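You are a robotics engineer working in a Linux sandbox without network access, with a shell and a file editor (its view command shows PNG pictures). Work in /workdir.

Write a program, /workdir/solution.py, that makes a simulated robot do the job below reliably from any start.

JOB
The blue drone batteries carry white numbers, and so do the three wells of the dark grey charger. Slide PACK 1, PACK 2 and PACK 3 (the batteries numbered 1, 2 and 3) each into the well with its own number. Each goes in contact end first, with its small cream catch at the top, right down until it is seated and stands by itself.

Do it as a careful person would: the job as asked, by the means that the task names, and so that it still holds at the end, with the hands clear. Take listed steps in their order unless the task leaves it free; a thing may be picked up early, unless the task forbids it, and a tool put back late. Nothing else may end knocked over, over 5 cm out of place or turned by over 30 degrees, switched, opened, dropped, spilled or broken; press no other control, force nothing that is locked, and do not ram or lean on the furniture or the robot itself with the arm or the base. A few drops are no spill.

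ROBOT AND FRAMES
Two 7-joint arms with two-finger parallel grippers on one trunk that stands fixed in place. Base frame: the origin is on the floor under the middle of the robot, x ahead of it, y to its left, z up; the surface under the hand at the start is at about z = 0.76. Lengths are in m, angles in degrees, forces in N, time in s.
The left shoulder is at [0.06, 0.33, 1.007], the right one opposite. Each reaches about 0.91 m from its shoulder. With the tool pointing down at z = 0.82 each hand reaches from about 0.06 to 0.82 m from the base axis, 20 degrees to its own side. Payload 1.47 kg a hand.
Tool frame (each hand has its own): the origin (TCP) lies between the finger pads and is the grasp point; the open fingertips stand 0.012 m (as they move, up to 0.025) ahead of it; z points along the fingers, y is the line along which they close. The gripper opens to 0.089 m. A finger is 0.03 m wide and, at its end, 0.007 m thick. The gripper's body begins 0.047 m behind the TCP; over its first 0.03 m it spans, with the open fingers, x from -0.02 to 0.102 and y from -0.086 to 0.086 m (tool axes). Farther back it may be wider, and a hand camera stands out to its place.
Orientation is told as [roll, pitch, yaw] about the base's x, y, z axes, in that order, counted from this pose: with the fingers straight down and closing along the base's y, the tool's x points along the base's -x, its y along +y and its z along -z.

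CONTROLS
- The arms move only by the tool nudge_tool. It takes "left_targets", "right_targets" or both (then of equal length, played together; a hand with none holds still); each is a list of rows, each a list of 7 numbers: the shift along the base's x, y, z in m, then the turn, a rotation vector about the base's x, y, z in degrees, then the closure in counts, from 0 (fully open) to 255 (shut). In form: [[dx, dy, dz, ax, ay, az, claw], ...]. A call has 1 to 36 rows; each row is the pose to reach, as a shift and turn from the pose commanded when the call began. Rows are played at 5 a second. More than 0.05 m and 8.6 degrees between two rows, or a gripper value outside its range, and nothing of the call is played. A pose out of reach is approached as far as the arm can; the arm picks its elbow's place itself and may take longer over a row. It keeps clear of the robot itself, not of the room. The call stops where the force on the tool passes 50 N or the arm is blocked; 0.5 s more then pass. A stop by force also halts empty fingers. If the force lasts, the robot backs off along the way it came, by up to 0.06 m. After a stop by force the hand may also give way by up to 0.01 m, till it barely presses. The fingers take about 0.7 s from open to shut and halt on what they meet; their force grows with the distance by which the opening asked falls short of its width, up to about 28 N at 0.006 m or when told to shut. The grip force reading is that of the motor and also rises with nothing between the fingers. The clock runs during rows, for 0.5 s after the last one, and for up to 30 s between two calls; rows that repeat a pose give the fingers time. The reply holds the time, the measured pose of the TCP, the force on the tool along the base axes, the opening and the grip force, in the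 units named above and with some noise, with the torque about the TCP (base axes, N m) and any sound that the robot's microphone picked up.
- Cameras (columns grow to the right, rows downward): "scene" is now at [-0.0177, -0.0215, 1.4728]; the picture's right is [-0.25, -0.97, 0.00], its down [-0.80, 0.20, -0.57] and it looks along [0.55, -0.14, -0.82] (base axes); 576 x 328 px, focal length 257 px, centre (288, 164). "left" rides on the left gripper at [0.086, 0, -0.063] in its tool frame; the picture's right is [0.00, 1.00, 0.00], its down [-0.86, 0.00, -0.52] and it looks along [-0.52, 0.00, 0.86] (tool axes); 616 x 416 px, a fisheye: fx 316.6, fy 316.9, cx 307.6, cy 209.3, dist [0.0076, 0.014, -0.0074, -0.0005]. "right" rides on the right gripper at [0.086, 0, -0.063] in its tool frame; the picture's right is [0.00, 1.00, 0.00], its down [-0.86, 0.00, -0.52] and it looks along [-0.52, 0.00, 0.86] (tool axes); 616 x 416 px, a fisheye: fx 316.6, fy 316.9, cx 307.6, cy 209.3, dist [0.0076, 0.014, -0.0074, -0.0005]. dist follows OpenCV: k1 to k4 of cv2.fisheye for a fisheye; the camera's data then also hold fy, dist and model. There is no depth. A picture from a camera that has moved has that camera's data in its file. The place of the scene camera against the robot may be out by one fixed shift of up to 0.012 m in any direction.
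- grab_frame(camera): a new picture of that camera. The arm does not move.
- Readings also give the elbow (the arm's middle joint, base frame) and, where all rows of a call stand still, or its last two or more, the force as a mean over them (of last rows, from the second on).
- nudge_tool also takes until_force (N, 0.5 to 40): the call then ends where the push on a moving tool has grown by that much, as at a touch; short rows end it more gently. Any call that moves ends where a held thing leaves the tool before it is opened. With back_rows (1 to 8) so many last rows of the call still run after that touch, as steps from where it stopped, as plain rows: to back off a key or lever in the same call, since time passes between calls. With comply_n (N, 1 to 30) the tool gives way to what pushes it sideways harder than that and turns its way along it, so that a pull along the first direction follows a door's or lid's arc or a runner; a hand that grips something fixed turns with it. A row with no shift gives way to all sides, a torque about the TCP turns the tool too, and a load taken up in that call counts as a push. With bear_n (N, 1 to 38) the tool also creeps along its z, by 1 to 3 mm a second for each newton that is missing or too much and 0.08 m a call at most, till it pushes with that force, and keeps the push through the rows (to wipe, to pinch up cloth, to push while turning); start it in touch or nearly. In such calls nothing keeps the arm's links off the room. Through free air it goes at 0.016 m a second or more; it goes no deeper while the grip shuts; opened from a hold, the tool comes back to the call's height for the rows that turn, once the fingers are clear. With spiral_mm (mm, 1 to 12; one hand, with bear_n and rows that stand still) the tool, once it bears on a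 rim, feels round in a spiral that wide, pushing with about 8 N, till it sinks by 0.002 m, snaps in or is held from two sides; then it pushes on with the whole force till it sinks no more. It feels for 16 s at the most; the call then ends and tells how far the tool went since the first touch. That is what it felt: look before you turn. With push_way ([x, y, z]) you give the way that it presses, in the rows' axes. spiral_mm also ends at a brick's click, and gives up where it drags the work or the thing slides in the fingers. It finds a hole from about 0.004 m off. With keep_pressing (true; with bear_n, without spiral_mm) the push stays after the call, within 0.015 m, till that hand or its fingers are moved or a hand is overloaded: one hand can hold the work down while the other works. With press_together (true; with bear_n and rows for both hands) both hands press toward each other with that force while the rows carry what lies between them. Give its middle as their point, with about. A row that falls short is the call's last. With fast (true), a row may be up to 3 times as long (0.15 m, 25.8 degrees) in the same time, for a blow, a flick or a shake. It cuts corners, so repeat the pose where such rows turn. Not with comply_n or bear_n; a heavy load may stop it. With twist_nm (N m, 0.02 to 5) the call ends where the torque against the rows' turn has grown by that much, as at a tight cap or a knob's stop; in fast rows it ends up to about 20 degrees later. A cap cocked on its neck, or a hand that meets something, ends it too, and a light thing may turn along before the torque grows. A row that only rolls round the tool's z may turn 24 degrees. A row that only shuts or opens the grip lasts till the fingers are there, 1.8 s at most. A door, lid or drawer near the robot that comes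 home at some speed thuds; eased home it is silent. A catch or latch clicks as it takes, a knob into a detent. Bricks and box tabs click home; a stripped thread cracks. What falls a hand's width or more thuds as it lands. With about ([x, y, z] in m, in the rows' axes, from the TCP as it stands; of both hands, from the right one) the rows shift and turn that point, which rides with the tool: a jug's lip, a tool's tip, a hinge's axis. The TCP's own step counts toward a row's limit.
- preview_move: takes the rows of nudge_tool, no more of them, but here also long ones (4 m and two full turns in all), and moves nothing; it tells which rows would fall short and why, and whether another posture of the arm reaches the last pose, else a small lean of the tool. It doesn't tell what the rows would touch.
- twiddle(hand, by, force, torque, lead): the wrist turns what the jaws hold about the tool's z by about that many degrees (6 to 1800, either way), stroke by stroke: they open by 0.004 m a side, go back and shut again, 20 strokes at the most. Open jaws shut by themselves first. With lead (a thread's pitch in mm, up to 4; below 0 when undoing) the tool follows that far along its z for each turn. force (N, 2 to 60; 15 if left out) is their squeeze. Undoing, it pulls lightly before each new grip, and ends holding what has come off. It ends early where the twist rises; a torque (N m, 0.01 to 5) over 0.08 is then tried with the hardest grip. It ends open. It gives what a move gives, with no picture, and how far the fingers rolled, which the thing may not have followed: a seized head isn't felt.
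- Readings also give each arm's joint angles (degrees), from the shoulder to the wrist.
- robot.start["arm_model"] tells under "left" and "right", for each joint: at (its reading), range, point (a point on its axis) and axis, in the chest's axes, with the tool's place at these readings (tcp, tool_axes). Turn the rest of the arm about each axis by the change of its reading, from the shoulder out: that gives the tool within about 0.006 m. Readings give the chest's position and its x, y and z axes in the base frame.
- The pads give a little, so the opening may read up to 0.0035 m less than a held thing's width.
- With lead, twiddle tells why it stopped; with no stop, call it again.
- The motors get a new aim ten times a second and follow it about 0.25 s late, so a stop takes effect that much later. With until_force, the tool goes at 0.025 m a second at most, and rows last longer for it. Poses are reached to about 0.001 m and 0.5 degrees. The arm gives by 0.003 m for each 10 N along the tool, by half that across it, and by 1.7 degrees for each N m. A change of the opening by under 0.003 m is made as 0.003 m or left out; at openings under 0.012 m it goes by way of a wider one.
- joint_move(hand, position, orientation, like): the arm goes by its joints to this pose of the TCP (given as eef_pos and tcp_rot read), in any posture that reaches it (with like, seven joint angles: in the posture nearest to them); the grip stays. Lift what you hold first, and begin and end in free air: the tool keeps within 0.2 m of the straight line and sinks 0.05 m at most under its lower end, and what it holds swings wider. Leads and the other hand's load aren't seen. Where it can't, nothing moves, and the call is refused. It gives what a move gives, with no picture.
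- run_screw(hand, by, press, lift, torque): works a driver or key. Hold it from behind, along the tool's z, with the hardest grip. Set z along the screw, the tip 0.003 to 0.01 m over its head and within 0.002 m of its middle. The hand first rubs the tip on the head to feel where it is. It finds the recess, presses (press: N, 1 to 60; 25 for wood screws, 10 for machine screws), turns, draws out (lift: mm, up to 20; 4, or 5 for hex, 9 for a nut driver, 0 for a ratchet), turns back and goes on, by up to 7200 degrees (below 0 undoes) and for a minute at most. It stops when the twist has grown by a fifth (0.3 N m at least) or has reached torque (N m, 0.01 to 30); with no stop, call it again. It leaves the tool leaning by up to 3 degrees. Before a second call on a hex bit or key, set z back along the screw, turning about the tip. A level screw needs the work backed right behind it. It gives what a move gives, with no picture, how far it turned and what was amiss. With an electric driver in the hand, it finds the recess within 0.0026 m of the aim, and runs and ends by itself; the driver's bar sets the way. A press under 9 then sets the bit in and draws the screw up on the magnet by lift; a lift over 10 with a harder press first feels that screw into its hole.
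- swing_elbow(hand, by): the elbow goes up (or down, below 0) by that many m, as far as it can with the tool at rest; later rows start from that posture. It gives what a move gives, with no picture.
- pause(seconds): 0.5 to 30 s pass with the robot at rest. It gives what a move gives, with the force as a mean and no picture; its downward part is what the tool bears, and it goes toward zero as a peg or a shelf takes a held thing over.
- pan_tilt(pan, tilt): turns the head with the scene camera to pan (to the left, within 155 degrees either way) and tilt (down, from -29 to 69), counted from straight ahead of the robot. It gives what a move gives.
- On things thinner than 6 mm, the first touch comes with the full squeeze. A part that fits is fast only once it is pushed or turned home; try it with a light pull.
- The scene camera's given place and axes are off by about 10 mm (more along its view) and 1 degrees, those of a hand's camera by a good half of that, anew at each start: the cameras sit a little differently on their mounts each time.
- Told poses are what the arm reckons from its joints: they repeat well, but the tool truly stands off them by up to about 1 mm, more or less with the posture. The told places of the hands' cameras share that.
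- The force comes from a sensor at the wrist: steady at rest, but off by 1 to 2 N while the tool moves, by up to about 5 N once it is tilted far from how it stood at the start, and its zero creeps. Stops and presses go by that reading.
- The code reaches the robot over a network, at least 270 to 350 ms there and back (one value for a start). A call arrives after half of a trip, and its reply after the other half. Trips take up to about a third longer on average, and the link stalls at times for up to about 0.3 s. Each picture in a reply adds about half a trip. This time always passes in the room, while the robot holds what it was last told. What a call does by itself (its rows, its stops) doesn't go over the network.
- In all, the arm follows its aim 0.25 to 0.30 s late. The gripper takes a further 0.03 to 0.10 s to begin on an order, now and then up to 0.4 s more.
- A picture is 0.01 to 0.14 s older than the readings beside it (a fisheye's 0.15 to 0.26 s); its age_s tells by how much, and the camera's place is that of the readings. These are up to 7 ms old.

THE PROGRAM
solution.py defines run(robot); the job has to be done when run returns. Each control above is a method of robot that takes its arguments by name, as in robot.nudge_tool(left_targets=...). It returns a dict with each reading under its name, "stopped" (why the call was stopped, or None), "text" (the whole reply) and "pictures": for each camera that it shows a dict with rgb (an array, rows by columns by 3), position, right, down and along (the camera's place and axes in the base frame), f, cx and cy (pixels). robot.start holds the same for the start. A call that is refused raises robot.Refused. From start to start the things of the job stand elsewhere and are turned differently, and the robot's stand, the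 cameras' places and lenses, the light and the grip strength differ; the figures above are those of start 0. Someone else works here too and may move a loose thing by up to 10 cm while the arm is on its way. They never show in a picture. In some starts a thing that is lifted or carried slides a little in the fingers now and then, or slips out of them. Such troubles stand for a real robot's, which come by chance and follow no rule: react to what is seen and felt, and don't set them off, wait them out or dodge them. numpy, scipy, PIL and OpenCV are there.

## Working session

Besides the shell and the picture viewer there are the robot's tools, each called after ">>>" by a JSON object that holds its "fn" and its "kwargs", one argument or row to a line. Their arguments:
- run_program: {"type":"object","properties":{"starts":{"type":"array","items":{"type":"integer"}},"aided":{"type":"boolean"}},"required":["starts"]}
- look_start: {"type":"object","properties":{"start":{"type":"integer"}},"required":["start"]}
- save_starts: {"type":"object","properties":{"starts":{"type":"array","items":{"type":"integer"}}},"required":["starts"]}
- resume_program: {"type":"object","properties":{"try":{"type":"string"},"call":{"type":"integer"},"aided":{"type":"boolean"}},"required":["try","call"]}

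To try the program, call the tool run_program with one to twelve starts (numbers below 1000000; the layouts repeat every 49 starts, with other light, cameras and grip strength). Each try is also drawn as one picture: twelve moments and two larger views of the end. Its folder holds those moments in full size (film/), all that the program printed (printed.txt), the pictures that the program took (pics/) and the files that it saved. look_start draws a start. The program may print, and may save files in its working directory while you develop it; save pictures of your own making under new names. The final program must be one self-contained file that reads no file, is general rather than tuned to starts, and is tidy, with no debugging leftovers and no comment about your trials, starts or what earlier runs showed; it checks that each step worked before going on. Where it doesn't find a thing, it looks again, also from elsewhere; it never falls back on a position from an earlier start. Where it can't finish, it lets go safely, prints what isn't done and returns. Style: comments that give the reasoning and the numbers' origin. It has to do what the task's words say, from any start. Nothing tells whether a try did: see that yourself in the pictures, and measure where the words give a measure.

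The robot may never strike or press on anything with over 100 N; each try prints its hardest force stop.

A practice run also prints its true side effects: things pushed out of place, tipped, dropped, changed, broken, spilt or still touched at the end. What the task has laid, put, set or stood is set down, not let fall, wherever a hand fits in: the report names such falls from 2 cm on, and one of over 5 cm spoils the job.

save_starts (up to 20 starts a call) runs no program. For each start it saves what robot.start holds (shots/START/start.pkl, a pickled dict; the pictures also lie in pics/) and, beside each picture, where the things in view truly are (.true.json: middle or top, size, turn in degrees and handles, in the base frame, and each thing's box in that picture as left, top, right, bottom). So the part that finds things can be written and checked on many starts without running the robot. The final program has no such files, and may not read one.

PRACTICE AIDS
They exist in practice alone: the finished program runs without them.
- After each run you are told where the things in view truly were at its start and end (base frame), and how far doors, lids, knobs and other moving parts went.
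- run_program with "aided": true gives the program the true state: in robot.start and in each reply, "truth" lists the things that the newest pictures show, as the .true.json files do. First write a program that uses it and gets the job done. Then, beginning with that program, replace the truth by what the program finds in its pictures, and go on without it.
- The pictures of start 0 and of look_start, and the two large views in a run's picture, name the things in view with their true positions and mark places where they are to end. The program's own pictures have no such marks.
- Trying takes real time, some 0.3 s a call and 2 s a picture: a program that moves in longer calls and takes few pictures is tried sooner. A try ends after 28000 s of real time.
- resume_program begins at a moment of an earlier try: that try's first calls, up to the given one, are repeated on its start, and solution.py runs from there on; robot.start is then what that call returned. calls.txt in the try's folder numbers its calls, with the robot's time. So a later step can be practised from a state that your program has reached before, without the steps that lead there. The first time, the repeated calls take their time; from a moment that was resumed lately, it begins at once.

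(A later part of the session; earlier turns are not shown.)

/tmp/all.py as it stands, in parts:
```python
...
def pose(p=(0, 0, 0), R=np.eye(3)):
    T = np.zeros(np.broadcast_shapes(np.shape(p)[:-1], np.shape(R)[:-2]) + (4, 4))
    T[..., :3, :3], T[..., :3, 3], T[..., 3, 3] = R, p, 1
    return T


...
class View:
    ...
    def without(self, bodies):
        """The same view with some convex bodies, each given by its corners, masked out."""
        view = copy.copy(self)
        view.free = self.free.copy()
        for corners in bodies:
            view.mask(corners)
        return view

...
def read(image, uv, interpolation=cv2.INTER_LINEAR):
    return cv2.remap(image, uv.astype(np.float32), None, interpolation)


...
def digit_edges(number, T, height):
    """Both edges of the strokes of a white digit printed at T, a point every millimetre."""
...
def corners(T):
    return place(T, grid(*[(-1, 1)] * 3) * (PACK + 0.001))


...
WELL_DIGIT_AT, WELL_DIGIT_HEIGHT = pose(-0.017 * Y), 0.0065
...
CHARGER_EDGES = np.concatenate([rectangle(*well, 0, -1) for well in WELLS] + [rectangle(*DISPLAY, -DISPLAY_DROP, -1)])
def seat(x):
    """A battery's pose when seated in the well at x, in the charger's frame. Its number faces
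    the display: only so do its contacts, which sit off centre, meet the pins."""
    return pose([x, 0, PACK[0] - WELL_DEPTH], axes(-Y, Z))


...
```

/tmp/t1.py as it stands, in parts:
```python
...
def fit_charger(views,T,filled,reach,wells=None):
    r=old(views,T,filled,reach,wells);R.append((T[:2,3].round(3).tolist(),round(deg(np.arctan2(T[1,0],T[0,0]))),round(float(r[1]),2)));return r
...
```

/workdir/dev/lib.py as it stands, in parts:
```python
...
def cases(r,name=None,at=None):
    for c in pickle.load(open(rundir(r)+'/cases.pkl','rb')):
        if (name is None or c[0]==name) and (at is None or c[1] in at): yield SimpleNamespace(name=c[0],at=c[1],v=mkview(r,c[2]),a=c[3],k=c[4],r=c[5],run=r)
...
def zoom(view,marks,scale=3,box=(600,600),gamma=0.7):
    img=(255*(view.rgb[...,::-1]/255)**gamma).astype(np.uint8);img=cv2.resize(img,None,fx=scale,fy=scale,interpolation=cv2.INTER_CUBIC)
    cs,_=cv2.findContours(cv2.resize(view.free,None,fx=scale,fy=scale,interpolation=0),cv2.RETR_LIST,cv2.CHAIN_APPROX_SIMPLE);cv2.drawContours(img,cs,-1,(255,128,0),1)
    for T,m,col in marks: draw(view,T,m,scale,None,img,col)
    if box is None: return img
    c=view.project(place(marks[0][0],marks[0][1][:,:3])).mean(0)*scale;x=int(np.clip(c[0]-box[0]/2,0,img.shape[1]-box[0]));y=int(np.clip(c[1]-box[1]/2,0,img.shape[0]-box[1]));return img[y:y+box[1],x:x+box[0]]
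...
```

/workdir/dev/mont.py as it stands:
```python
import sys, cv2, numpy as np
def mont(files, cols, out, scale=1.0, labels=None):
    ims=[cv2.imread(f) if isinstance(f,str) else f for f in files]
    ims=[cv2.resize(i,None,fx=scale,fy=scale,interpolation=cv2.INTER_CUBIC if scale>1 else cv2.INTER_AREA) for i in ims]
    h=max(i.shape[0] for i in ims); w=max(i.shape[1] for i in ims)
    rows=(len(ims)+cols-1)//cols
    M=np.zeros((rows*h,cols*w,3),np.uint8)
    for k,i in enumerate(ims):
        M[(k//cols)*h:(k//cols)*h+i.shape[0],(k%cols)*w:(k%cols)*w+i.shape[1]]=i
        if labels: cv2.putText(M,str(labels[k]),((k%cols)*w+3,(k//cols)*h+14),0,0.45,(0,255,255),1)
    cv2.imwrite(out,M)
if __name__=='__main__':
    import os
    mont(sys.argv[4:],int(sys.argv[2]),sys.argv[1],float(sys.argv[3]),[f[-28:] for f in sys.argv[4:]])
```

```bash
cd /workdir; cat dev/lib.py dev/hooks.py dev/show.sh dev/ed.py
```

```text
import sys,glob,pickle,time
sys.path.insert(0,'/workdir/dev')
from mont import mont
_src=''.join(open(f).read() for f in sorted(glob.glob('/workdir/parts/p*.py')))
open('/tmp/all.py','w').write(_src)
exec(compile(_src,'/tmp/all.py','exec'))
np.set_printoptions(precision=4,suppress=True,linewidth=160)
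def oldviews(run,tag=None,cal=None):
    L=pickle.load(open(f'/workdir/runs/{run}/log.pkl','rb'));V=[]
    for l in L:
        if l['cam']=='scene' or (tag and l['tag']!=tag): V.append(None);continue
        v=View(l['pic'],l['cam'],l['st'][l['cam']+'_width'],cal[l['cam']][1] if cal else np.zeros(6));v.l=l
        if cal: v.mask_fingers(cal[l['cam']][0])
        V.append(v)
    return [v for v in V if v] if tag else V
def draw(view,T,model,scale=3,box=None,img=None,col=(0,0,255),gamma=0.7):
    if img is None:
        img=(255*(view.rgb[...,::-1]/255)**gamma).astype(np.uint8);img=cv2.resize(img,None,fx=scale,fy=scale,interpolation=cv2.INTER_CUBIC)
    for u in view.project(place(T,model[:,:3])): cv2.circle(img,tuple(int(round(c)) for c in (u+0.5)*scale-0.5),1,col,-1)
    if box is not None:
        c=view.project(place(T,model[:,:3])).mean(0)*scale;x=int(np.clip(c[0]-box[0]/2,0,img.shape[1]-box[0]));y=int(np.clip(c[1]-box[1]/2,0,img.shape[0]-box[1]));return img[y:y+box[1],x:x+box[0]]
    return img
def rundir(r): return f'/workdir/runs/{r}'
_LOGS={}
def getlog(r):
    if r not in _LOGS:
        if len(_LOGS)>2: _LOGS.clear()
        _LOGS[r]=L=pickle.load(open(rundir(r)+'/log.pkl','rb'))
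        fs=[f for f in sorted(glob.glob(rundir(r)+'/pics/*.png'),key=lambda f:int(f.split('/')[-1].split('_')[0])) if '/000_' not in f]
        gs=[l for l in L if l[0]=='grab_frame']
        for l,f in zip(gs[::-1],fs[::-1]): l[2]['pictures'][l[1]['camera']]['rgb']=f
    return _LOGS[r]
def fat(rep):
    rep=dict(rep);rep['pictures']={c:{**p,'rgb':p['rgb'] and cv2.imread(p['rgb'])[...,::-1].copy()} for c,p in rep['pictures'].items()};return rep
def mkview(r,d):
    if isinstance(d,list): return [mkview(r,x) for x in d]
    rep=fat(getlog(r)[d['at']][2]);v=View(rep['pictures'][d['hand']],d['hand'],d['opening'],d['error']);v.tool=d['tool'];v.robot=d['robot'];v.free=cv2.imdecode(d['free'],0);v.at=d['at'];v.truth=rep.get('truth');return v
def cases(r,name=None,at=None):
    for c in pickle.load(open(rundir(r)+'/cases.pkl','rb')):
        if (name is None or c[0]==name) and (at is None or c[1] in at): yield SimpleNamespace(name=c[0],at=c[1],v=mkview(r,c[2]),a=c[3],k=c[4],r=c[5],run=r)
def pic(r,at):
    while getlog(r)[at][0]!='grab_frame': at-=1
    return list(fat(getlog(r)[at][2])['pictures'].values())[0]['rgb'][...,::-1]
class Stop(BaseException): pass
class Replay:
    replay=True
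    class Refused(Exception): pass
    def __init__(s,r,until=1e9): s.L=getlog(r);s.i=0;s.start=fat(s.L[0][2]);s.until=until
    def __getattr__(s,name):
        def f(**kw):
            s.i+=1
            if s.i>s.until or s.i>=len(s.L): raise Stop()
            n,k,rep=s.L[s.i]
            if n!=name: print('DIVERGED',s.i,n,name);raise Stop()
            if isinstance(rep,str): raise s.Refused(rep)
            return fat(rep)
        return f
def replay(r,until=1e9,quiet=True,pre=None):
    """Run the run's own program against its log; returns its globals (job in ['_S'].job)."""
    import io,contextlib
    src=open(rundir(r)+'/solution.py').read().split('# ================================================================ DEV HOOKS')[0]+open('/workdir/dev/hooks.py').read()
    G={};open('/tmp/rep.py','w').write(src);exec(compile(src,'/tmp/rep.py','exec'),G);G['_LIMIT']=99
    if pre: pre(G)
    with contextlib.redirect_stdout(io.StringIO()) if quiet else contextlib.nullcontext():
        try: G['run'](Replay(r,until))
        except Stop: pass
    return G
def zoom(view,marks,scale=3,box=(600,600),gamma=0.7):
    img=(255*(view.rgb[...,::-1]/255)**gamma).astype(np.uint8);img=cv2.resize(img,None,fx=scale,fy=scale,interpolation=cv2.INTER_CUBIC)
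    cs,_=cv2.findContours(cv2.resize(view.free,None,fx=scale,fy=scale,interpolation=0),cv2.RETR_LIST,cv2.CHAIN_APPROX_SIMPLE);cv2.drawContours(img,cs,-1,(255,128,0),1)
    for T,m,col in marks: draw(view,T,m,scale,None,img,col)
    if box is None: return img
    c=view.project(place(marks[0][0],marks[0][1][:,:3])).mean(0)*scale;x=int(np.clip(c[0]-box[0]/2,0,img.shape[1]-box[0]));y=int(np.clip(c[1]-box[1]/2,0,img.shape[0]-box[1]));return img[y:y+box[1],x:x+box[0]]
def dumpstate(r,u,f=None,pre=None):
    G=replay(r,u,pre=pre);job=G['_S'].job
    st=dict(space=job.space.__dict__,arms=[a.__dict__ for a in job.arms],goal=G.get('goal'),charger=job.charger,wells=job.wells,seated=job.seated,packs=[p.__dict__ for p in job.packs or []])
    pickle.dump(st,open(f or f'/tmp/st_{r}.pkl','wb'))
def readstate(r):
    import gzip,os
    if r.endswith('.pkl'): return pickle.load(open(r,'rb'))
    if os.path.exists(f'/tmp/st_{r}.pkl'): return pickle.load(open(f'/tmp/st_{r}.pkl','rb'))
    if os.path.exists(f'/tmp/pl/{r}.pkl'): return pickle.load(open(f'/tmp/pl/{r}.pkl','rb'))
    run,at=r.rsplit('_',1);st=pickle.load(gzip.open(f'/workdir/runs/{run}/st_{at}.gz'));st['run']=run;return st
def loadstate(r):
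    st=readstate(r)
    rob=Replay('013_start0');job=Job(rob);job.space.__dict__.update(st['space']);job.space.measure(job.space.solid)
    for a,d in zip(job.arms,st['arms']): a.__dict__.update(d)
    job.charger,job.wells,job.seated,job.goal=st['charger'],st['wells'],st['seated'],st['goal']
    job.packs=[]
    for d in st['packs']:
        p=Pack.__new__(Pack);p.__dict__.update(d);job.packs.append(p)
    return job
def topview(job,sets=(),s=500):
    sp=job.space;h=(sp.solid*np.arange(sp.SHAPE[2])).max(2);img=cv2.applyColorMap(np.clip(h*8,0,255).astype(np.uint8),cv2.COLORMAP_TURBO);img[(h==0)]=(200,200,200);img[(h==0)&~sp.on_table]=(255,255,255);img[(h==0)&sp.on_table&~sp.plain]=(150,150,150)
    k=s//100;img=cv2.resize(img[::-1,::-1],None,fx=k,fy=k,interpolation=0);img=np.pad(img,((0,int(.35*s)),(0,0),(0,0)),constant_values=255)
    for S,col in sets:
        for x,y,z,r in S: cv2.circle(img,(int((1.105-y)*s),int((1.195-x)*s)),int(r*s),col,1)
    return img
def planstate(f):
    st=readstate(f);job=loadstate(f);T=st['T']
    views=next(cases(st['run'],'find_packs',(st['at'],))).v
    depths=close_depths(views,job.space)
    return job,T,st['number'],views,Relief(job.space,views,depths,*ground_under(T))
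def reliefpic(T,relief,views,plan=None,s=2):
    g,half=ground_under(T);xs=(np.arange(171)-85)*relief.CELL
    rgb=read(views[1].rgb,views[1].project(plane(raised(g,0.012),*[np.linspace(xs[0],xs[-1],171*s)]*2)))[...,::-1]
    h=cv2.applyColorMap(np.clip(relief.height.T*3500,0,255).astype(np.uint8),cv2.COLORMAP_TURBO);h=cv2.resize(h,None,fx=s,fy=s,interpolation=0)
    m=cv2.resize((relief.height.T>0).astype(np.uint8),None,fx=s,fy=s,interpolation=0)>0
    img=rgb.copy();img[m]=(0.35*rgb[m]+0.65*h[m]).astype(np.uint8);px=lambda p:tuple(int((c/relief.CELL+85.5)*s) for c in p[:2])
    cv2.rectangle(img,px(-half),px(half),(255,255,255),1);cv2.line(img,px([0,0]),px(relief.way_out),(0,0,255),2)
    for a in (1,-1): cv2.line(img,px([0,0]),px(0.1*unit(place(inv(g),np.array([[0.06,0.33*a,0.76]]))[0])),(0,160,0) if a>0 else (160,0,0),1)
    if plan:
        for x in carry(inv(g)@T@plan.grip,hand_spheres(plan.opening,True))[12:]: 
            if x[3]<0.015: cv2.circle(img,px(x),int(x[3]/relief.CELL*s),(255,0,255),1)
    return img[::-1].copy()
def gs(g): return f"p{(g[:3,3]*1e3).round()} z{g[:3,2].round(2)}"


# ================================================================ DEV HOOKS
import gzip as _gz, pickle as _pk, time as _tm, traceback as _tb
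np.set_printoptions(precision=4, suppress=True, linewidth=200, legacy="1.25")
_S = SimpleNamespace(t=0.0, log=[], truth=None, job=None)
def _slim(r):
    r = dict(r)
    r["pictures"] = {c: {**p, "rgb": None} for c, p in (r.get("pictures") or {}).items()}
    return r
class _Proxy:
    def __init__(s, robot):
        s._r = robot; s.start = robot.start; s.Refused = robot.Refused; _S.log.append(("start", {}, _slim(robot.start)))
    def __getattr__(s, name):
        def f(**kw):
            try: r = getattr(s._r, name)(**kw)
            except s.Refused as e:
                _S.log.append((name, kw, str(e))); _p("REFUSED", name, str(e)[:200]); raise
            _S.log.append((name, kw, _slim(r))); _S.t = r.get("time", _S.t) or _S.t
            if r.get("truth"): _S.truth = r["truth"]
            if r.get("stopped"): _p("  stop:", name, str(r["stopped"])[11:75], [r.get(h + "_wrist_force") for h in ("left", "right")])
            for l in r.get("text", "").split("\n"):
                if "sound" in l or "heard" in l or "spiral" in l: _p("  text:", l[:200])
            return r
        return f
_S.lines = []
def _p(*a): _S.lines.append(" ".join([f"[{len(_S.log) - 1:3d} {_S.t:4.0f}]", *map(str, a)]).replace("array", ""))
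def _yaw(T): return round(float(deg(np.arctan2(T[1, 0], T[0, 0]))), 1)
def _g(g): return f"p{(g[:3,3]*1e3).round(1)} z{g[:3,2].round(2)} x{g[:3,0].round(2)}"
def _wrap(owner, name, before=None, after=None):
    old = getattr(owner, name) if not isinstance(owner, dict) else owner[name]
    def new(*a, **k):
        if before: before(*a, **k)
        t = _tm.process_time(); r = old(*a, **k); _S.dt = round(_tm.process_time() - t, 1)
        if after: after(r, *a, **k)
        return r
    if isinstance(owner, dict): owner[name] = new
    else: setattr(owner, name, new)
_G = globals()
def _pk_s(p): b = max(p.digits, key=p.digits.get); return f"({p.T[0,3]:.3f},{p.T[1,3]:.3f},{_yaw(p.T)},up{p.T[2,2]:.0f} s{p.score:.2f} #{b} {p.digits[b]:.2f}+{p.lead(b):.2f})"
_wrap(_G, "find_packs", after=lambda r, *a: _p("packs", *[_pk_s(p) for p in r]))
_wrap(_G, "find_charger", after=lambda r, *a: _p("charger", None if r is None else (r[:3, 3], _yaw(r))))
_wrap(_G, "read_wells", after=lambda r, *a: _p("wells", r))
_wrap(_G, "calibrate", after=lambda r, *a: _p("calib", *[(h, ((inv(MOUNT) @ m)[:3, 3] * 1e3).round(1), (e[:3] * 1e3).round(1), deg(e[3:]).round(2)) for h, (m, e) in r.items()]))
def _fe(r, *a, **k): _S.share = round(float(r[1]), 2); _S.fit = r[0]
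_wrap(_G, "fit_edges", after=_fe)
def _ec(r, v, d, p, w):
    if len(p) == 1: _S.sc.append(round(float(r[0]), 2))
_wrap(_G, "edge_contrast", after=_ec)
def _pc(r, v, poses, *a):
    import sys
    if sys._getframe(2).f_code.co_name == "pick": _p("  between", round(float(r[0]), 2), ((inv(poses[0]) @ v.tool)[:3, 3] * 1e3).round(1))
_wrap(_G, "pack_contrast", after=_pc)
_S.sc = []
_wrap(_G, "fit_held", before=lambda *a: setattr(_S, "sc", []), after=lambda r, v, E, *a, **k: _p("  held", v.hand, "SLID" if r[1] else "", _S.sc[0], max(_S.sc), None if r[0] is None else [(x * s).round(1) for x, s in zip(offset(np.eye(4), inv(E) @ r[0]), (1e3, 57.3))]))
_wrap(_G, "stands_in", after=lambda r, v, T, n: _p("  stands", n, r, _S.share, ((inv(T) @ _S.fit)[:3, 3] * 1e3).round(1)))
def _fl(r, views, T, reach):
    if len(views) == 1 and reach == 10: _p("  pregrasp", round(r[1], 2), ((inv(T) @ r[0])[:3, 3] * 1e3).round(1), round(_yaw(inv(T) @ r[0]), 1))
_wrap(_G, "fit_lying", after=_fl)
def _fc(r, views, T, filled, reach, wells=None):
    if wells: _p("  chfit", round(r[1], 2), ((inv(T) @ r[0])[:3, 3] * 1e3).round(1), _yaw(inv(T) @ r[0]))
_wrap(_G, "fit_charger", after=_fc)
_wrap(Rig, "route", after=lambda r, s, arm, goal: (r is None or len(r) > 4 or _S.dt > 3) and _p("  route", arm.hand, None if r is None else len(r), _S.dt, "s"))
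def _sw(r, s, arm, q, halvings=4):
    if abs(arm.q - q).max() > rad(8): _p("  posture off", arm.hand, deg(arm.q - q).round(), deg(q).round())
_wrap(Rig, "swing", after=_sw)
_wrap(Rig, "inspect", after=lambda r, s, T, *a: r[0] and _p("inspected", r[0][0].hand, T[:2, 3].round(3), "eye", (r[0][0].T[:3, 3] - T[:3, 3]).round(2), _S.dt, "s"))
_wrap(Rig, "grasp", after=lambda r, s, arm, g: _p("  grasp", arm.hand, r, arm.opening))
_S.relief = None
_wrap(_G, "table_grips", before=lambda T, relief: setattr(_S, "relief", relief))
def _state(s, **k):
    sp = {n: v for n, v in s.space.__dict__.items() if n not in ("centres", "field")}
    st = dict(space=sp, arms=[a.__dict__ for a in s.arms], goal=None, charger=s.charger, wells=s.wells, seated=s.seated, packs=[p.__dict__ for p in s.packs or []], at=len(_S.log) - 1, **k)
    if _S.live: _gz.open(f"st_{st['at']}{'s' * ('why' in k)}.gz", "wb", 3).write(_pk.dumps(st))
def _pp(r, s, T, grips, n, tk):
    relief, _S.relief = _S.relief, None
    if relief:
        _state(s, T=T, number=n)
        _p("plan", n, r and f"{r.arm.hand} cost {r.cost:.1f} fin {r.finish:.1f} open {r.opening*1e3:.0f} {_g(r.grip)} gap {1e3 * relief.gap(carry(inv(ground_under(T)[0]) @ T @ r.grip, hand_spheres(r.opening, True))).min():.1f} area {contact(r.grip, closing_axis(r.grip)):.0f}", *(["OUT", (relief.way_out * 1e3).round()] if relief.way_out.any() else []), "takings", {a.hand: [round(float(c[0]), 1) for c in t[:2]] for a, t in tk.items()}, _S.dt, "s")
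_wrap(Job, "plan_pick", after=_pp)
_wrap(Job, "plan_meeting", after=lambda r, s, g, tk, on: _p("meeting", _g(tk), r and (round(r[0], 1), (g.tool(r[1]) @ inv(g.grip))[:3, 3].round(2)), _S.dt, "s"))
_wrap(Job, "lay_down", after=lambda r, s, *a, **k: _p("laid down", s.packs[-1].T[:2, 3], _yaw(s.packs[-1].T), _S.dt, "s"))
_wrap(Job, "insert", before=lambda s, arm, n, o: _p("insert", n, arm.hand, _g(arm.grip), round(o[0][0], 1)))
_wrap(Job, "lower", after=lambda r, s, arm, home: _p("  lowered", r, ((arm.T - home)[:3, 3] * 1e3).round(1), "F", _S.log[-1][2].get(arm.hand + "_wrist_force")))
_wrap(Router, "any_route", after=lambda r, s: _p("  rrt", s.arm.hand, None if r is None else s.arm.tool(r)[:, :3, 3].round(2).tolist()))
_wrap(Job, "work", before=lambda s: setattr(_S, "job", s))
def _tag(r, s, arm): r.at = len(_S.log) - 1
_wrap(Rig, "look", after=_tag)
def _vs(v): return [_vs(x) for x in v] if isinstance(v, list) else dict(at=v.at, hand=v.hand, opening=v.opening, error=v.error, tool=v.tool, robot=v.robot, free=cv2.imencode(".png", v.free, [cv2.IMWRITE_PNG_COMPRESSION, 6])[1])
_S.cases = []
def _rec(name, only=None):
    def f(r, v, *a, **k):
        if only is None or only(v, *a): _S.cases.append((name, len(_S.log) - 1, _vs(v), copy.deepcopy(a), k, [(p.T, p.score, p.digits) for p in r] if name == "find_packs" else r))
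    _wrap(_G, name, after=f)
for _n in ("fit_held", "stands_in", "find_packs", "find_charger", "read_wells"): _rec(_n)
_rec("fit_lying", lambda v, T, reach: len(v) == 1 and reach == 10)
_rec("fit_charger", lambda v, T, f, r, w=None: bool(w))
class _Abort(Exception): pass
_S.setbacks = 0
def _sb(s, *a):
    Exception.__init__(s, *a); _S.setbacks += 1; _p("SETBACK", *a); _S.job.space and _state(_S.job, why=a)
    if _S.setbacks > _LIMIT or _S.t > 900: raise _Abort("dev limit")
_LIMIT = 5
Setback.__init__ = _sb
_run = run
def run(robot):
    _S.live = type(robot).__name__ != "Replay"
    try: _run(_Proxy(robot))
    except _Abort: print("ABORTED")
    except Exception: print(_tb.format_exc())
    finally:
        _p("end")
        if type(robot).__name__ == "Replay": print(*_S.lines, sep="\n")
        else: open("dev.txt", "w").write("\n".join(_S.lines) + "\n"); _pk.dump(_S.log, open("log.pkl", "wb")); _pk.dump(_S.cases, open("cases.pkl", "wb"))
#!/bin/bash
# show.sh run start [from to]
grep -v "chfit 0.[6-9]\|chfit 1.0\|lowered True\|grasp .* True\|meeting.*(\|calib\|] charger ((\|wells {\|posture off\|held [a-z]*  0\.[6-9]\|pregrasp 0.[789]\|between 0.[6-9]\|stands . True" /workdir/runs/$(printf %03d $1)_start$2/dev.txt | awk -v a=${3:-0} -v b=${4:-9999} '{n=substr($0,2,3)+0; if(n>=a&&n<=b)print}' | sed 's/  */ /g; s/-0\. /0 /g; s/ takings.*} / /; s/stop: nudge_tool/stop/; s/the force on the tool changed by as much a.*\[\[/until [[/' | cut -c1-${W:-190}
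def sub(f,a,b):
    import glob
    f=glob.glob(f'/workdir/parts/{f}*')[0]
    s=open(f).read();assert s.count(a)==1,(f,a,s.count(a));open(f,'w').write(s.replace(a,b))
def cut(f,a,b,new):
    import glob
    f=glob.glob(f'/workdir/parts/{f}*')[0]
    s=open(f).read();assert s.count(a)==1,(f,a,s.count(a));i=s.index(a);j=s.index(b,i+1) if b else len(s);open(f,'w').write(s[:i]+new+s[j:])
```

```bash
cd /workdir; cat parts/p2* parts/p4*
```

```text
# ---------------------------------------------------------------- pictures

# The hand camera in the tool frame, as the data sheet gives it; the true mount is measured.
MOUNT = pose([0.086, 0, -0.063], axes(np.array([-0.5195, 0, 0.8545]), Y))


def fingertip(opening):
    """How far the fingertips stand ahead of the TCP. They swing on links of 0.055 m, which
    gives the data sheet's 0.012 m when open and 0.025 m at the most."""
    return np.sqrt(0.055 ** 2 - (opening / 2 - 0.009) ** 2) - 0.0299


class View:
    """A hand camera's picture; T is the best estimate of the camera's pose."""

    def __init__(self, picture, hand, opening, error):
        self.hand, self.opening = hand, opening
        self.rgb = np.ascontiguousarray(picture["rgb"])
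        self.grey = cv2.cvtColor(self.rgb, cv2.COLOR_RGB2GRAY).astype(np.float32)
        self.focal = np.array([picture["f"], picture["fy"]])
        self.centre = np.array([picture["cx"], picture["cy"]])
        self.dist = picture["dist"]
        self.told = pose(picture["position"], axes(np.array(picture["along"]), picture["right"]))
        self.redness = self.rgb[..., 0].astype(np.float32) - self.rgb[..., 2]
        self.free = np.ones(self.grey.shape, np.uint8)  # the pixels that show the room
        self.correct(error)

    def correct(self, error):
        self.error = error
        self.T = self.told @ step(error)

    def mask_fingers(self, mount):
        """Keep only the pixels that the lens rim and the hand's own fingers leave free."""
        self.tool = self.T @ inv(mount)
        self.free = cv2.circle(np.zeros(self.grey.shape, np.uint8),
                               tuple(int(c) for c in self.centre), 335, 1, -1)
        half, tip = self.opening / 2, fingertip(self.opening)
        plate = grid([-0.016, 0.016], [half - 0.0005, half + 0.008], [tip + 0.001, tip - 0.045])
        thick = grid([-0.015, 0.015], [half, half + 0.0135], [tip - 0.016, tip - 0.045])
        links = np.r_[grid([-0.012, 0.016], [half + 0.002, half + 0.02], [tip - 0.039]),
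                      grid([-0.012, 0.016], [half + 0.003, half + 0.04], [tip - 0.06, tip - 0.08])]
        for part, side in itertools.product((plate, thick, links), (1, -1)):
            self.mask(place(self.tool, part * [1, side, 1]))

    def mask(self, corners):
        cv2.fillConvexPoly(self.free, cv2.convexHull(self.project(corners).astype(np.int32)), 0)

    def without(self, bodies):
        """The same view with some convex bodies, each given by its corners, masked out."""
        view = copy.copy(self)
        view.free = self.free.copy()
        for corners in bodies:
            view.mask(corners)
        return view

    def bend(self, angle):
        return angle * np.polyval([*self.dist[::-1], 1], angle * angle)

    def pixels(self, C):
        """Pixels of points in the camera's frame (OpenCV's fisheye model)."""
        r = np.hypot(C[..., 0], C[..., 1]) + 1e-12
        angle = np.minimum(np.arctan2(r, C[..., 2]), 1.4)
        return C[..., :2] * (self.bend(angle) / r)[..., None] * self.focal + self.centre

    def project(self, points):
        return self.pixels((points - self.T[:3, 3]) @ self.T[:3, :3])

    def bearing(self, points):
        return unit((points - self.T[:3, 3]) @ self.T[:3, :3])

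    def sample(self, image, points):
        """The image's values at a 2-D array of points, and which of them are in sight."""
        uv = self.project(points)
        return read(image, uv), read(self.free, uv, cv2.INTER_NEAREST) > 0


def read(image, uv, interpolation=cv2.INTER_LINEAR):
    return cv2.remap(image, uv.astype(np.float32), None, interpolation)


def plane(T, xs, ys):
    """A raster of points (rows along y, columns along x) in the x-y plane of pose T."""
    return place(T, grid(xs, ys, [0.0])).reshape(len(xs), len(ys), 3).swapaxes(0, 1)


def stretch(a, b, normal, count=12):
    """Points along an edge from a to b, as rows of point, normal and direction."""
    return np.c_[np.linspace(a, b, count + 2)[1:-1], np.tile(np.r_[normal, unit(np.subtract(b, a))], (count, 1))]


def rectangle(x0, x1, y0, y1, z, sign):
    """A rectangle's edges. Normals point to the darker side: sign is 1 if that is outside."""
    return np.r_[stretch((x0, y0, z), (x1, y0, z), -sign * Y), stretch((x0, y1, z), (x1, y1, z), sign * Y),
                 stretch((x0, y0, z), (x0, y1, z), -sign * X), stretch((x1, y0, z), (x1, y1, z), sign * X)]


def project_edges(view, T, edges):
    """The pixels of a body's edge points, and the edges' normals in the picture."""
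    uv = view.project(place(T, edges[:, :3]))
    across, tangent = (unit(view.project(place(T, edges[:, :3] + 1e-4 * way)) - uv)
                       for way in (edges[:, 3:6], edges[:, 6:]))
    return uv, unit(across - tangent * (across * tangent).sum(1, keepdims=True))


def edge_contrast(view, drawings, poses, width):
    """For each of some like poses, the share of a body's edge points across which the picture
    darkens as it should. drawings: (log image, edges); a step of 0.25 in the log counts as clear."""
    total = count = 0
    for image, edges in (drawing for drawing in drawings if len(drawing[1])):
        image = cv2.GaussianBlur(image, (0, 0), 0.5 * width)
        across = width * project_edges(view, poses[len(poses) // 2], edges)[1]
        uv = view.project(place(poses, edges[:, :3]))
        free = read(view.free, uv, cv2.INTER_NEAREST)
        total += (np.tanh((read(image, uv - across) - read(image, uv + across)) / 0.25) * free).sum(1)
        count += np.maximum(free.sum(1), len(edges) / 2)
    return total / count


def fit_edges(sights, start, spread, reach):
    """Move a body from pose start until its edges lie on those in the pictures.

    sights: (view, image, edges), the edges being points and normals in the body's own frame,
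    with the image brighter behind the normal. spread: the expected error of
    start (3 shifts, 3 turns, in the body's frame). reach: how far to search, in pixels.
    Blur lets bright areas grow a little; a seventh unknown takes that up.
    Returns the pose and the share of the edge points that found their edge."""
    x, prior = np.zeros(7), np.diag(1 / np.r_[spread, 0.3].clip(1e-7) ** 2)
    for width in np.geomspace(reach, 1.5, 7):
        T = start @ step(x[:6])
        along = np.arange(-np.ceil(2 * width) - 1, np.ceil(2 * width) + 1.1, 0.5)
        rows, misses, strengths = [], [], []
        for view, image, model in (sight for sight in sights if len(sight[2])):
            uv, across = project_edges(view, T, model)
            ray = uv[:, None] + across[:, None] * along[:, None]
            profile = read(image, ray, cv2.INTER_CUBIC)
            fall = -ndimage.gaussian_filter1d(profile, 1.2, axis=1, order=1)
            best = (fall * np.exp(-0.5 * (along / width) ** 2))[:, 1:-1].argmax(1) + 1
            a, b, c = (fall[np.arange(len(uv)), best + k] for k in (-1, 0, 1))
            peak = along[best] + np.clip(0.25 * (c - a) / np.maximum(2 * b - a - c, 1e-6), -0.5, 0.5)
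            seen = (read(view.free, ray, cv2.INTER_NEAREST)[:, abs(along) < 2.1] > 0).all(1)
            moved = view.project(place(start @ step(x[:6] + 1e-5 * np.eye(6)), model[:, :3]))
            rows.append(np.c_[(((moved - uv) * across).sum(-1) / 1e-5).T, np.ones(len(uv))][seen])
            misses.append(peak[seen] - x[6])
            strengths.append(b[seen])
        J, miss, strength = np.concatenate(rows), np.concatenate(misses), np.concatenate(strengths)
        if len(miss) < 12:
            return start, 0.0
        clear = np.clip(strength / max(np.median(strength), 1e-3), 0, 1) ** 2
        change = np.zeros(7)
        for _ in range(4):
            # Neighbouring points share their errors, so each counts as good to 0.7 px only.
            weight = clear / (1 + ((miss - J @ change) / (0.4 * width)) ** 2) ** 2 / 0.7 ** 2
            change = np.linalg.solve(J.T @ (weight[:, None] * J) + prior, J.T @ (weight * miss) - prior @ x)
        x += change
    return start @ step(x[:6]), np.mean((abs(miss - J @ change) < 0.8) & (clear > 0.1))


# ---------------------------------------------------------------- free space

class Depth:
    """A stereo pair's depth picture. Both views are redrawn as if they looked straight down,
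    so that the table, whose texture is weak, has one disparity all over."""
    FOCAL, HALF = 300, 360  # about the lens's own resolution, and 50 degrees to each side

    def __init__(self, a, b, nearest):
        self.nearest = nearest
        self.origin, base = a.T[:3, 3], b.T[:3, 3] - a.T[:3, 3]
        self.R = np.roll(axes(base, np.cross(base, Z)), 1, axis=1)
        self.gain = self.FOCAL * norm(base)
        looks = a.T[:3, 2] @ self.R
        self.corner = np.round(self.FOCAL * looks[:2] / max(looks[2], 0.7)) - self.HALF
        columns, rows = np.meshgrid(*(self.corner[:, None] + np.arange(2 * self.HALF)) / self.FOCAL)
        rays = np.dstack([columns, rows, np.ones_like(rows)]) @ self.R.T
        span = 16 * int(np.ceil(self.gain / nearest / 16))
        images, seen = [], []
        for view in (a, b):
            uv = view.pixels(rays @ view.T[:3, :3])
            # The logarithm brings out the texture of dark things.
            image = cv2.GaussianBlur(np.log(read(view.rgb, uv, cv2.INTER_CUBIC) + np.float32(10)), (0, 0), 0.7)
            images.append(np.pad(np.clip((image - 2.3) * 76, 0, 255).astype(np.uint8), ((0, 0), (span, 0), (0, 0))))
            seen.append(cv2.erode(read(view.free, uv, cv2.INTER_NEAREST), np.ones((5, 5), np.uint8)))
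        matcher = cv2.StereoSGBM_create(0, span, 5, P1=150, P2=1500, disp12MaxDiff=1, preFilterCap=15,
                                        uniquenessRatio=8, speckleWindowSize=60, speckleRange=1,
                                        mode=cv2.STEREO_SGBM_MODE_HH)
        disparity = matcher.compute(*images)[:, span:] / 16
        rows, columns = np.indices(disparity.shape)
        good = (disparity > 2) & (seen[0] > 0) & (read(seen[1], np.dstack([columns - disparity, rows]), cv2.INTER_NEAREST) > 0)
        # A tenth of a degree between the views is half a pixel: level the result on the table.
        excess = disparity - self.gain * rays[..., 2] / (TABLE - self.origin[2])
        counts, edges = np.histogram(excess[good], np.arange(-1.5, 1.5, 0.125))
        disparity -= np.median(np.r_[0, excess[good & (abs(excess - edges[ndimage.gaussian_filter1d(counts, 2).argmax()]) < 0.5)]])
        self.depth = np.where(good, self.gain / np.maximum(disparity, 1), np.inf).astype(np.float32)
        self.points = self.origin + rays[good] * self.depth[good][:, None]

    def behind(self, image, points):
        """How far behind each point a depth image's surface lies, the point's own depth, and
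        what one pixel of disparity amounts to there."""
        local = (points - self.origin) @ self.R
        depth = np.maximum(local[:, 2], 0.01)
        uv = (np.rint(self.FOCAL * local[:, :2] / depth[:, None] - self.corner).astype(int) + 1).clip(0, 2 * self.HALF + 1)
        return np.pad(image, 1, constant_values=-np.inf)[uv[:, 1], uv[:, 0]] - depth, depth, depth ** 2 / self.gain

    def sees_past(self, points, by):
        """Which points lie at least so far before all that is seen within 3 px of them."""
        nearest = cv2.erode(self.depth, np.ones((7, 7), np.uint8))
        nearest[cv2.blur(np.isfinite(self.depth).astype(np.float32), (7, 7)) < 0.6] = -np.inf
        behind, depth, pixel = self.behind(nearest, points)
        return (depth > self.nearest) & (behind > by + 0.4 * pixel)

    def confirms(self, points):
        behind, _, pixel = self.behind(self.depth, points)
        return abs(behind) < 0.6 * pixel


def roughness(view):
    """The largest step in the log of any colour between neighbouring pixels."""
    image = cv2.GaussianBlur(np.log(view.rgb + np.float32(25)), (0, 0), 0.7)
    return cv2.morphologyEx(image, cv2.MORPH_GRADIENT, np.ones((3, 3), np.uint8)).max(2)


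def bare_wood(view, on_table):
    """Which pixels show the table: no outline runs there, and but for shade or glare they have
    the colour of some points that are known to lie on it."""
    logs = cv2.GaussianBlur(np.log(view.rgb + np.float32(15)), (0, 0), 1)
    red, green, blue = np.moveaxis(logs - np.median(read(logs, view.project(on_table[None])), (0, 1)), 2, 0)
    pale = blue - red  # glare and shade shift blue against red, and green by 0.4 of that
    wood = (abs(pale) < 0.33) & (abs(green - red - 0.4 * pale) < 0.07) & (red > -1) & (roughness(view) < 0.25)
    return cv2.morphologyEx(wood.astype(np.uint8), cv2.MORPH_OPEN, np.ones((5, 5), np.uint8))


def close_depths(views, space):
    """The depths from all pairs of three views. The hand's shadow moves between the views and
    causes false matches, so a point counts only if two pairs agree on it, and a raised one that
    looks like the table only if the map, too, holds something there."""
    depths = [Depth(a, b, 0.09) for a, b in itertools.combinations(views, 2)]
    for depth in depths:
        depth.points = depth.points[np.any([other.confirms(depth.points) for other in depths if other is not depth], 0)]
    points = np.concatenate([depth.points[::40] for depth in depths])
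    for view in views:
        view.wood = bare_wood(view, points[np.argsort(abs(points[:, 2] - TABLE))[:1500]])
    for depth in depths:
        height = depth.points[:, 2] - TABLE
        mapped = (height > 0.025) & (space.field[space.cells(depth.points)[0]] < 1.5 * space.CELL)
        depth.points = depth.points[(height < 0.003) | mapped | ~shows_wood(views, depth.points)]
    return depths


def shows_wood(views, points):
    """Which points lie in front of bare table, or on it, for at least two of the views."""
    votes = 0
    for view in views:
        column, row = np.clip(np.rint(view.project(points)), 0, np.array(view.wood.shape[::-1]) - 1).astype(int).T
        votes += (view.wood & view.free)[row, column]
    return votes >= 2


class Space:
    """What stands over the table, in cells of 0.01 m, out to where the arms reach."""
    CELL, FIRST, SHAPE = 0.01, np.array([0.2, -1.1, TABLE]), (100, 221, 33)

    def __init__(self):
        self.centres = self.FIRST + self.CELL * grid(*map(np.arange, self.SHAPE))
        self.votes = np.zeros(self.SHAPE, np.float32)  # above 0 seen filled, below 0 seen empty
        self.on_table = np.ones(self.SHAPE[:2], bool)
        self.top_seen = np.zeros(self.SHAPE[:2], bool)
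        self.plain = np.ones(self.SHAPE[:2], bool)  # where no thing's outline shows
        self.measure((self.centres[:, 2] < TABLE + 0.3).reshape(self.SHAPE))  # until it has been seen

    def cells(self, points):
        index = np.rint((points - self.FIRST) / self.CELL).astype(int)
        inside = np.clip(index, 0, np.array(self.SHAPE) - 1)
        return tuple(np.moveaxis(inside, -1, 0)), norm(index - inside, axis=-1) * self.CELL

    def add(self, depth, robot, trust):
        """Count a depth picture in, leaving out what lies in the robot's own spheres. A cell
        seen filled outweighs `trust` views that see it empty."""
        points = depth.points[::2]
        high = points[:, 2] > TABLE + 0.02
        high[high] = (cdist(points[high], robot[:, :3]) < robot[:, 3] + 0.025).any(1)
        cells, outside = self.cells(points[~high])
        count = np.zeros(self.SHAPE)
        np.add.at(count, tuple(c[outside == 0] for c in cells), 1)
        # A surface that covers a quarter of a cell fills it: few stray matches gather so.
        size = depth.FOCAL * self.CELL / np.maximum((self.centres - depth.origin) @ depth.R[:, 2], 0.05)
        filled = count >= np.minimum(size.reshape(self.SHAPE) ** 2 / 8, 12)
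        empty = depth.sees_past(self.centres, self.CELL / 2).reshape(self.SHAPE) & ~filled
        self.votes = np.clip(self.votes + trust * filled - empty, -3, 3)
        self.top_seen |= filled[:, :, 0]

    def stamp(self, T, half, filled):
        """Enter a box that has been put down, or taken away."""
        cells = self.cells(place(T, grid(*[np.linspace(-1, 1, 15)] * 3) * half))[0]
        self.votes[cells], self.plain[cells[:2]] = 3 if filled else -1, not filled
        self.update()

    def update(self):
        labels, _ = ndimage.label(ndimage.binary_opening(self.top_seen))
        top = np.argwhere(labels == np.bincount(labels[labels > 0], minlength=2).argmax())
        self.on_table = cv2.fillConvexPoly(np.zeros(self.SHAPE[:2], np.uint8),
                                           cv2.convexHull(top[:, ::-1].astype(np.int32)), 1) > 0
        # Unseen cells count as filled where something 0.03 m thick could stand in them unseen,
        # and right beside cells that were seen filled.
        filled, unseen = self.votes > 0, self.votes == 0
        filled[:, :, 0] = self.on_table
        standing = np.logical_and.accumulate(filled | unseen | (np.arange(self.SHAPE[2]) < 2), axis=2)
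        standing = ndimage.binary_opening(standing & self.on_table[:, :, None], np.ones((3, 3, 1)))
        # Small clusters that float more than 0.04 m from all else are stray matches.
        labels, _ = ndimage.label(ndimage.maximum_filter(filled, 5))
        filled &= (np.bincount(labels[filled], minlength=labels.max() + 1) >= 40)[labels]
        self.measure(filled | (unseen & (standing | ndimage.binary_dilation(filled, iterations=2))))

    def measure(self, solid):
        solid[:, :, 0] = True
        self.solid = solid
        empty = self.on_table & self.plain & ~solid[:, :, 2:].any(2)
        self.clearing = ndimage.distance_transform_edt(np.pad(empty, 1), sampling=self.CELL)[1:-1, 1:-1]
        self.field = ndimage.distance_transform_edt(~solid, sampling=self.CELL).astype(np.float32)

    def gap(self, spheres):
        """Distance of each sphere (x, y, z, radius) from the filled cells."""
        return look_up(self.field, (spheres[..., :3] - self.FIRST) / self.CELL, self.CELL) - spheres[..., 3]

    def bare(self, points):
        """How far each point is, seen from above, from the table's edge and from all on it."""
        return self.clearing[self.cells(points)[0][:2]]


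def look_up(field, index, cell):
    """A distance field's values between its cells, continued beyond its border."""
    inside = np.clip(index, 0, np.array(field.shape) - 1)
    values = ndimage.map_coordinates(field, inside.reshape(-1, 3).T, order=1).reshape(index.shape[:-1])
    return np.hypot(values, norm(index - inside, axis=-1) * cell)


class Relief:
    """The heights round a lying battery, from three close stereo pairs, fine enough for fingers.
    Its frame is that of the ground under the battery."""
    CELL, HALF, LAYERS = 0.0015, 85, 55

    def __init__(self, space, views, depths, ground, half):
        size, maps = 2 * self.HALF + 1, []
        cells = grid(*[np.arange(size) - self.HALF] * 2, [0]) * self.CELL
        rim = (abs(cells) - half)[:, :2].max(1).reshape(size, size)
        wood = shows_wood(views, place(ground, cells)).reshape(size, size)
        for depth in depths:
            local = place(inv(ground), depth.points)
            index = np.rint(local[:, :2] / self.CELL).astype(int) + self.HALF
            inside = ((index >= 0) & (index < size)).all(1)
            height = np.where(wood, 0, -np.inf)
            np.maximum.at(height, tuple(index[inside].T), local[inside, 2])
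            # Stereo fattens the battery by up to 0.003 m: that rim takes its neighbours' height.
            own = (rim < 0.003) & (height < 2 * half[2] + 0.008)
            nearest = ndimage.distance_transform_edt(np.isinf(height) | own, return_distances=False, return_indices=True)
            maps.append(np.where(own & (rim < 0.001), 0, height[tuple(nearest)]))
        self.height = ndimage.median_filter(np.median(maps, 0), 3)
        # The table's own noise is 0.002 m, and a patch under 40 mm2 is a stray match.
        labels, _ = ndimage.label(self.height > 0.005)
        self.height[(labels == 0) | (np.bincount(labels.ravel())[labels] * self.CELL ** 2 < 40e-6)] = -1
        # Things of the table's colour show only in the coarse map, which fattens all by 0.01 m:
        # take over the core of what is tall there, and all of what has no counterpart here.
        columns = space.cells(place(ground, cells).reshape(size, size, 3))[0][:2]
        tall = ndimage.binary_erosion(ndimage.binary_fill_holes(space.solid[:, :, 8:].any(2)))[columns]
        missed = space.solid[:, :, 5:].any(2)[columns] & (ndimage.uniform_filter(1.0 * (self.height > 0.025), 23) < 0.1)
        self.height[(tall | missed) & (rim > 0.003)] = 0.08
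        self.way_out = self.find_way_out(half, rim > 0.002)
        self.height[0, 0] = 0
        solid = self.height[:, :, None] >= self.CELL * np.arange(self.LAYERS)
        self.field = ndimage.distance_transform_edt(~solid, sampling=self.CELL)

    def find_way_out(self, half, beside):
        """The shortest slide over bare table that brings the battery out from under whatever
        overhangs it, with 0.005 m to spare; none if nothing does, or if there is no such slide."""
        lengths, headings = np.arange(0, 0.081, 0.005), rad(np.arange(0, 360, 15))
        shifts = lengths[:, None, None] * turn(2, headings)[:, :, 0]
        footprint = grid(np.linspace(-1, 1, 25), np.linspace(-1, 1, 12)) * (half[:2] - 0.001)
        cells = tuple(np.moveaxis(np.rint((shifts[:, :, None, :2] + footprint) / self.CELL).astype(int) + self.HALF, -1, 0))
        covered = (self.height > 0)[cells].any(2)
        stopped = np.logical_or.accumulate(((self.height > 0) & beside)[cells].any(2))
        free = ~(covered | stopped)
        ways = np.argwhere(free[1:] & free[:-1])
        return shifts[1:][tuple(ways[0])] if covered[0, 0] and len(ways) else np.zeros(3)

    def gap(self, spheres):
        """Distance of spheres from all but battery and table."""
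        index = spheres[..., :3] / self.CELL + [self.HALF, self.HALF, 0]
        return look_up(self.field, index, self.CELL) - spheres[..., 3]
```

```bash
cd /workdir; dev/show.sh 15 14 200 300; echo; dev/show.sh 15 39 150 400
```

```text
[206 347] rrt right [[0.37, -0.24, 1.09], [0.49, -0.1, 0.92]]
[221 374] insert 3 left p[36.4 0. 0. ] z[-1. 0. -0.] x[ 0. 0 -1.] 1.1
[225 380] held left SLID 0.36 0.9 [([-6.7, 0.3, -2.1]), ([ 0.4, -5.4, -0.3])]
[227 383] chfit 0.0 [0. 0. 0.] -0.0
[228 386] rrt left [[0.63, -0.0, 1.3], [0.53, -0.04, 0.94]]
[236 399] inspected left [ 0.558 -0.032] eye [ 0.02 -0.01 0.23] 3.8 s
[236 399] charger None
[243 408] inspected left [ 0.558 -0.032] eye [ 0.02 -0.01 0.23] 1.9 s
[243 408] charger None
[250 417] inspected left [ 0.558 -0.032] eye [ 0.02 -0.01 0.35] 1.9 s
[250 417] charger None
[250 417] SETBACK the charger or its numbers cannot be made out
[250 417] end

[157 262] inspected left [0.345 0.176] eye [-0.01 -0.02 0.18] 2.0 s
[157 262] packs (0.290,0.107,-39.9,up1 s0.95 #1 0.96+0.18)
[164 274] inspected left [0.29 0.107] eye [-0.02 -0.01 0.18] 2.0 s
[164 274] packs (0.290,0.106,-39.9,up1 s0.95 #1 0.96+0.20)
[164 274] plan 1 right cost 3.7 fin 2.0 open 49 p[29.2 0 19.2] z[-0.87 0. -0.5 ] x[-0.5 0 0.87] gap 63.3 area 176 1.5 s
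[175 304] insert 1 right p[29.2 0 19.3] z[-0.87 0. -0.5 ] x[-0.5 0 0.87] 1.7
[183 320] stop row 15 (right hand): until [[0.2, 0.0, 0.1], [1.6, 0.7, 0.5]]
[196 340] inspected left [0.768 0.296] eye [0.01 0.02 0.18] 2.0 s
[196 340] packs (0.766,0.296,176.2,up1 s0.92 #2 0.95+0.17)
[196 340] plan 2 left cost 4.7 fin 3.7 open 49 p[19.2 0. 22.7] z[-0.13 0 -0.99] x[ 0.99 0 -0.13] gap 7.0 area 244 0.4 s
[205 362] insert 2 left p[19.2 0. 22.8] z[-0.13 0 -0.99] x[ 0.99 0 -0.13] 3.7
[207 364] REFUSED joint_move it found no way there; nothing moved
[211 372] held left SLID 0.41 0.67 [([-3.3, 0 , -4.9]), ([1.3, 1.5, 0.1])]
[216 384] stop row 14 (left hand): until [[0.3, -0.5, 0.2], [0.9, 0.5, 0.2]]
[230 407] inspected right [ 0.41 -0.136] eye [0.02 0. 0.18] 1.9 s
[230 407] packs (0.406,-0.136,119.2,up1 s0.94 #3 0.94+0.16) (0.529,-0.059,-96.2,up1 s0.93 #4 0.94+0.25)
[230 407] plan 3 right cost 3.7 fin 1.8 open 49 p[29.2 0. 19.2] z[-0.87 0 -0.5 ] x[-0.5 0. 0.87] gap 80.8 area 176 1.2 s
[239 432] insert 3 right p[29.2 0. 19.3] z[-0.87 0 -0.5 ] x[-0.5 0. 0.87] 2.0
[241 440] stop: joint_move ght hand): the held thing left the tool; the commanded pose is n [[-0.1, -0.2, 0.3], [1.9, -0.2, 0.3]]
[242 441] SETBACK the battery left the right hand
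[250 451] inspected right [ 0.793 -0.07 ] eye [-0.02 0.01 0.18] 1.9 s
[250 451] charger None
[257 462] inspected right [ 0.793 -0.07 ] eye [-0.02 0.01 0.23] 1.9 s
[257 462] charger None
[264 473] inspected right [ 0.793 -0.07 ] eye [-0.02 0.01 0.35] 1.9 s
[264 473] charger None
[264 473] SETBACK the charger or its numbers cannot be made out
[308 537] packs (0.532,-0.058,-96.1,up1 s0.93 #4 0.91+0.21) (0.761,-0.227,38.1,up-1 s0.88 #1 0.00+0.00)
[308 537] charger None
[315 555] inspected right [ 0.532 -0.058] eye [-0.02 0.01 0.18] 2.1 s
[315 555] packs (0.530,-0.059,-96.0,up1 s0.95 #4 0.95+0.35)
[322 566] inspected right [ 0.761 -0.227] eye [ 0. -0.02 0.18] 1.8 s
[322 566] packs (0.533,-0.061,-96.1,up1 s0.94 #4 0.95+0.22) (0.758,-0.225,34.7,up-1 s0.83 #1 0.00+0.00)
[322 566] end
```

```bash
cd /workdir; cat > /tmp/a.py <<'E'
exec(open('/workdir/dev/lib.py').read())
ims=[]
for c in cases('015_start14','fit_charger',(225,227)):
    T,filled=c.a[0],c.a[1]
    v=c.v[0].without([corners(T@seat(x)) for x in filled])
    digits = [digit_edges(number, pose(x * X) @ WELL_DIGIT_AT, WELL_DIGIT_HEIGHT) for number, x in c.a[3].items()]
    ims.append(zoom(v,[(T,np.concatenate([CHARGER_EDGES]+digits),(0,0,255))],2,(800,600)))
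    last=T
for c in cases('015_start14','find_charger',(236,250)):
    v=c.v[0].without([corners(last@seat(x)) for x in c.a[0]])
    ims.append(zoom(v,[(last,CHARGER_EDGES,(0,0,255))],2,(800,600)))
    print(fit_charger(c.v,last,c.a[0],10)[1])
mont(ims,2,'v/a.png',0.8)
E
python /tmp/a.py
```

```text
0.974910394265233
0.9773584905660377
```

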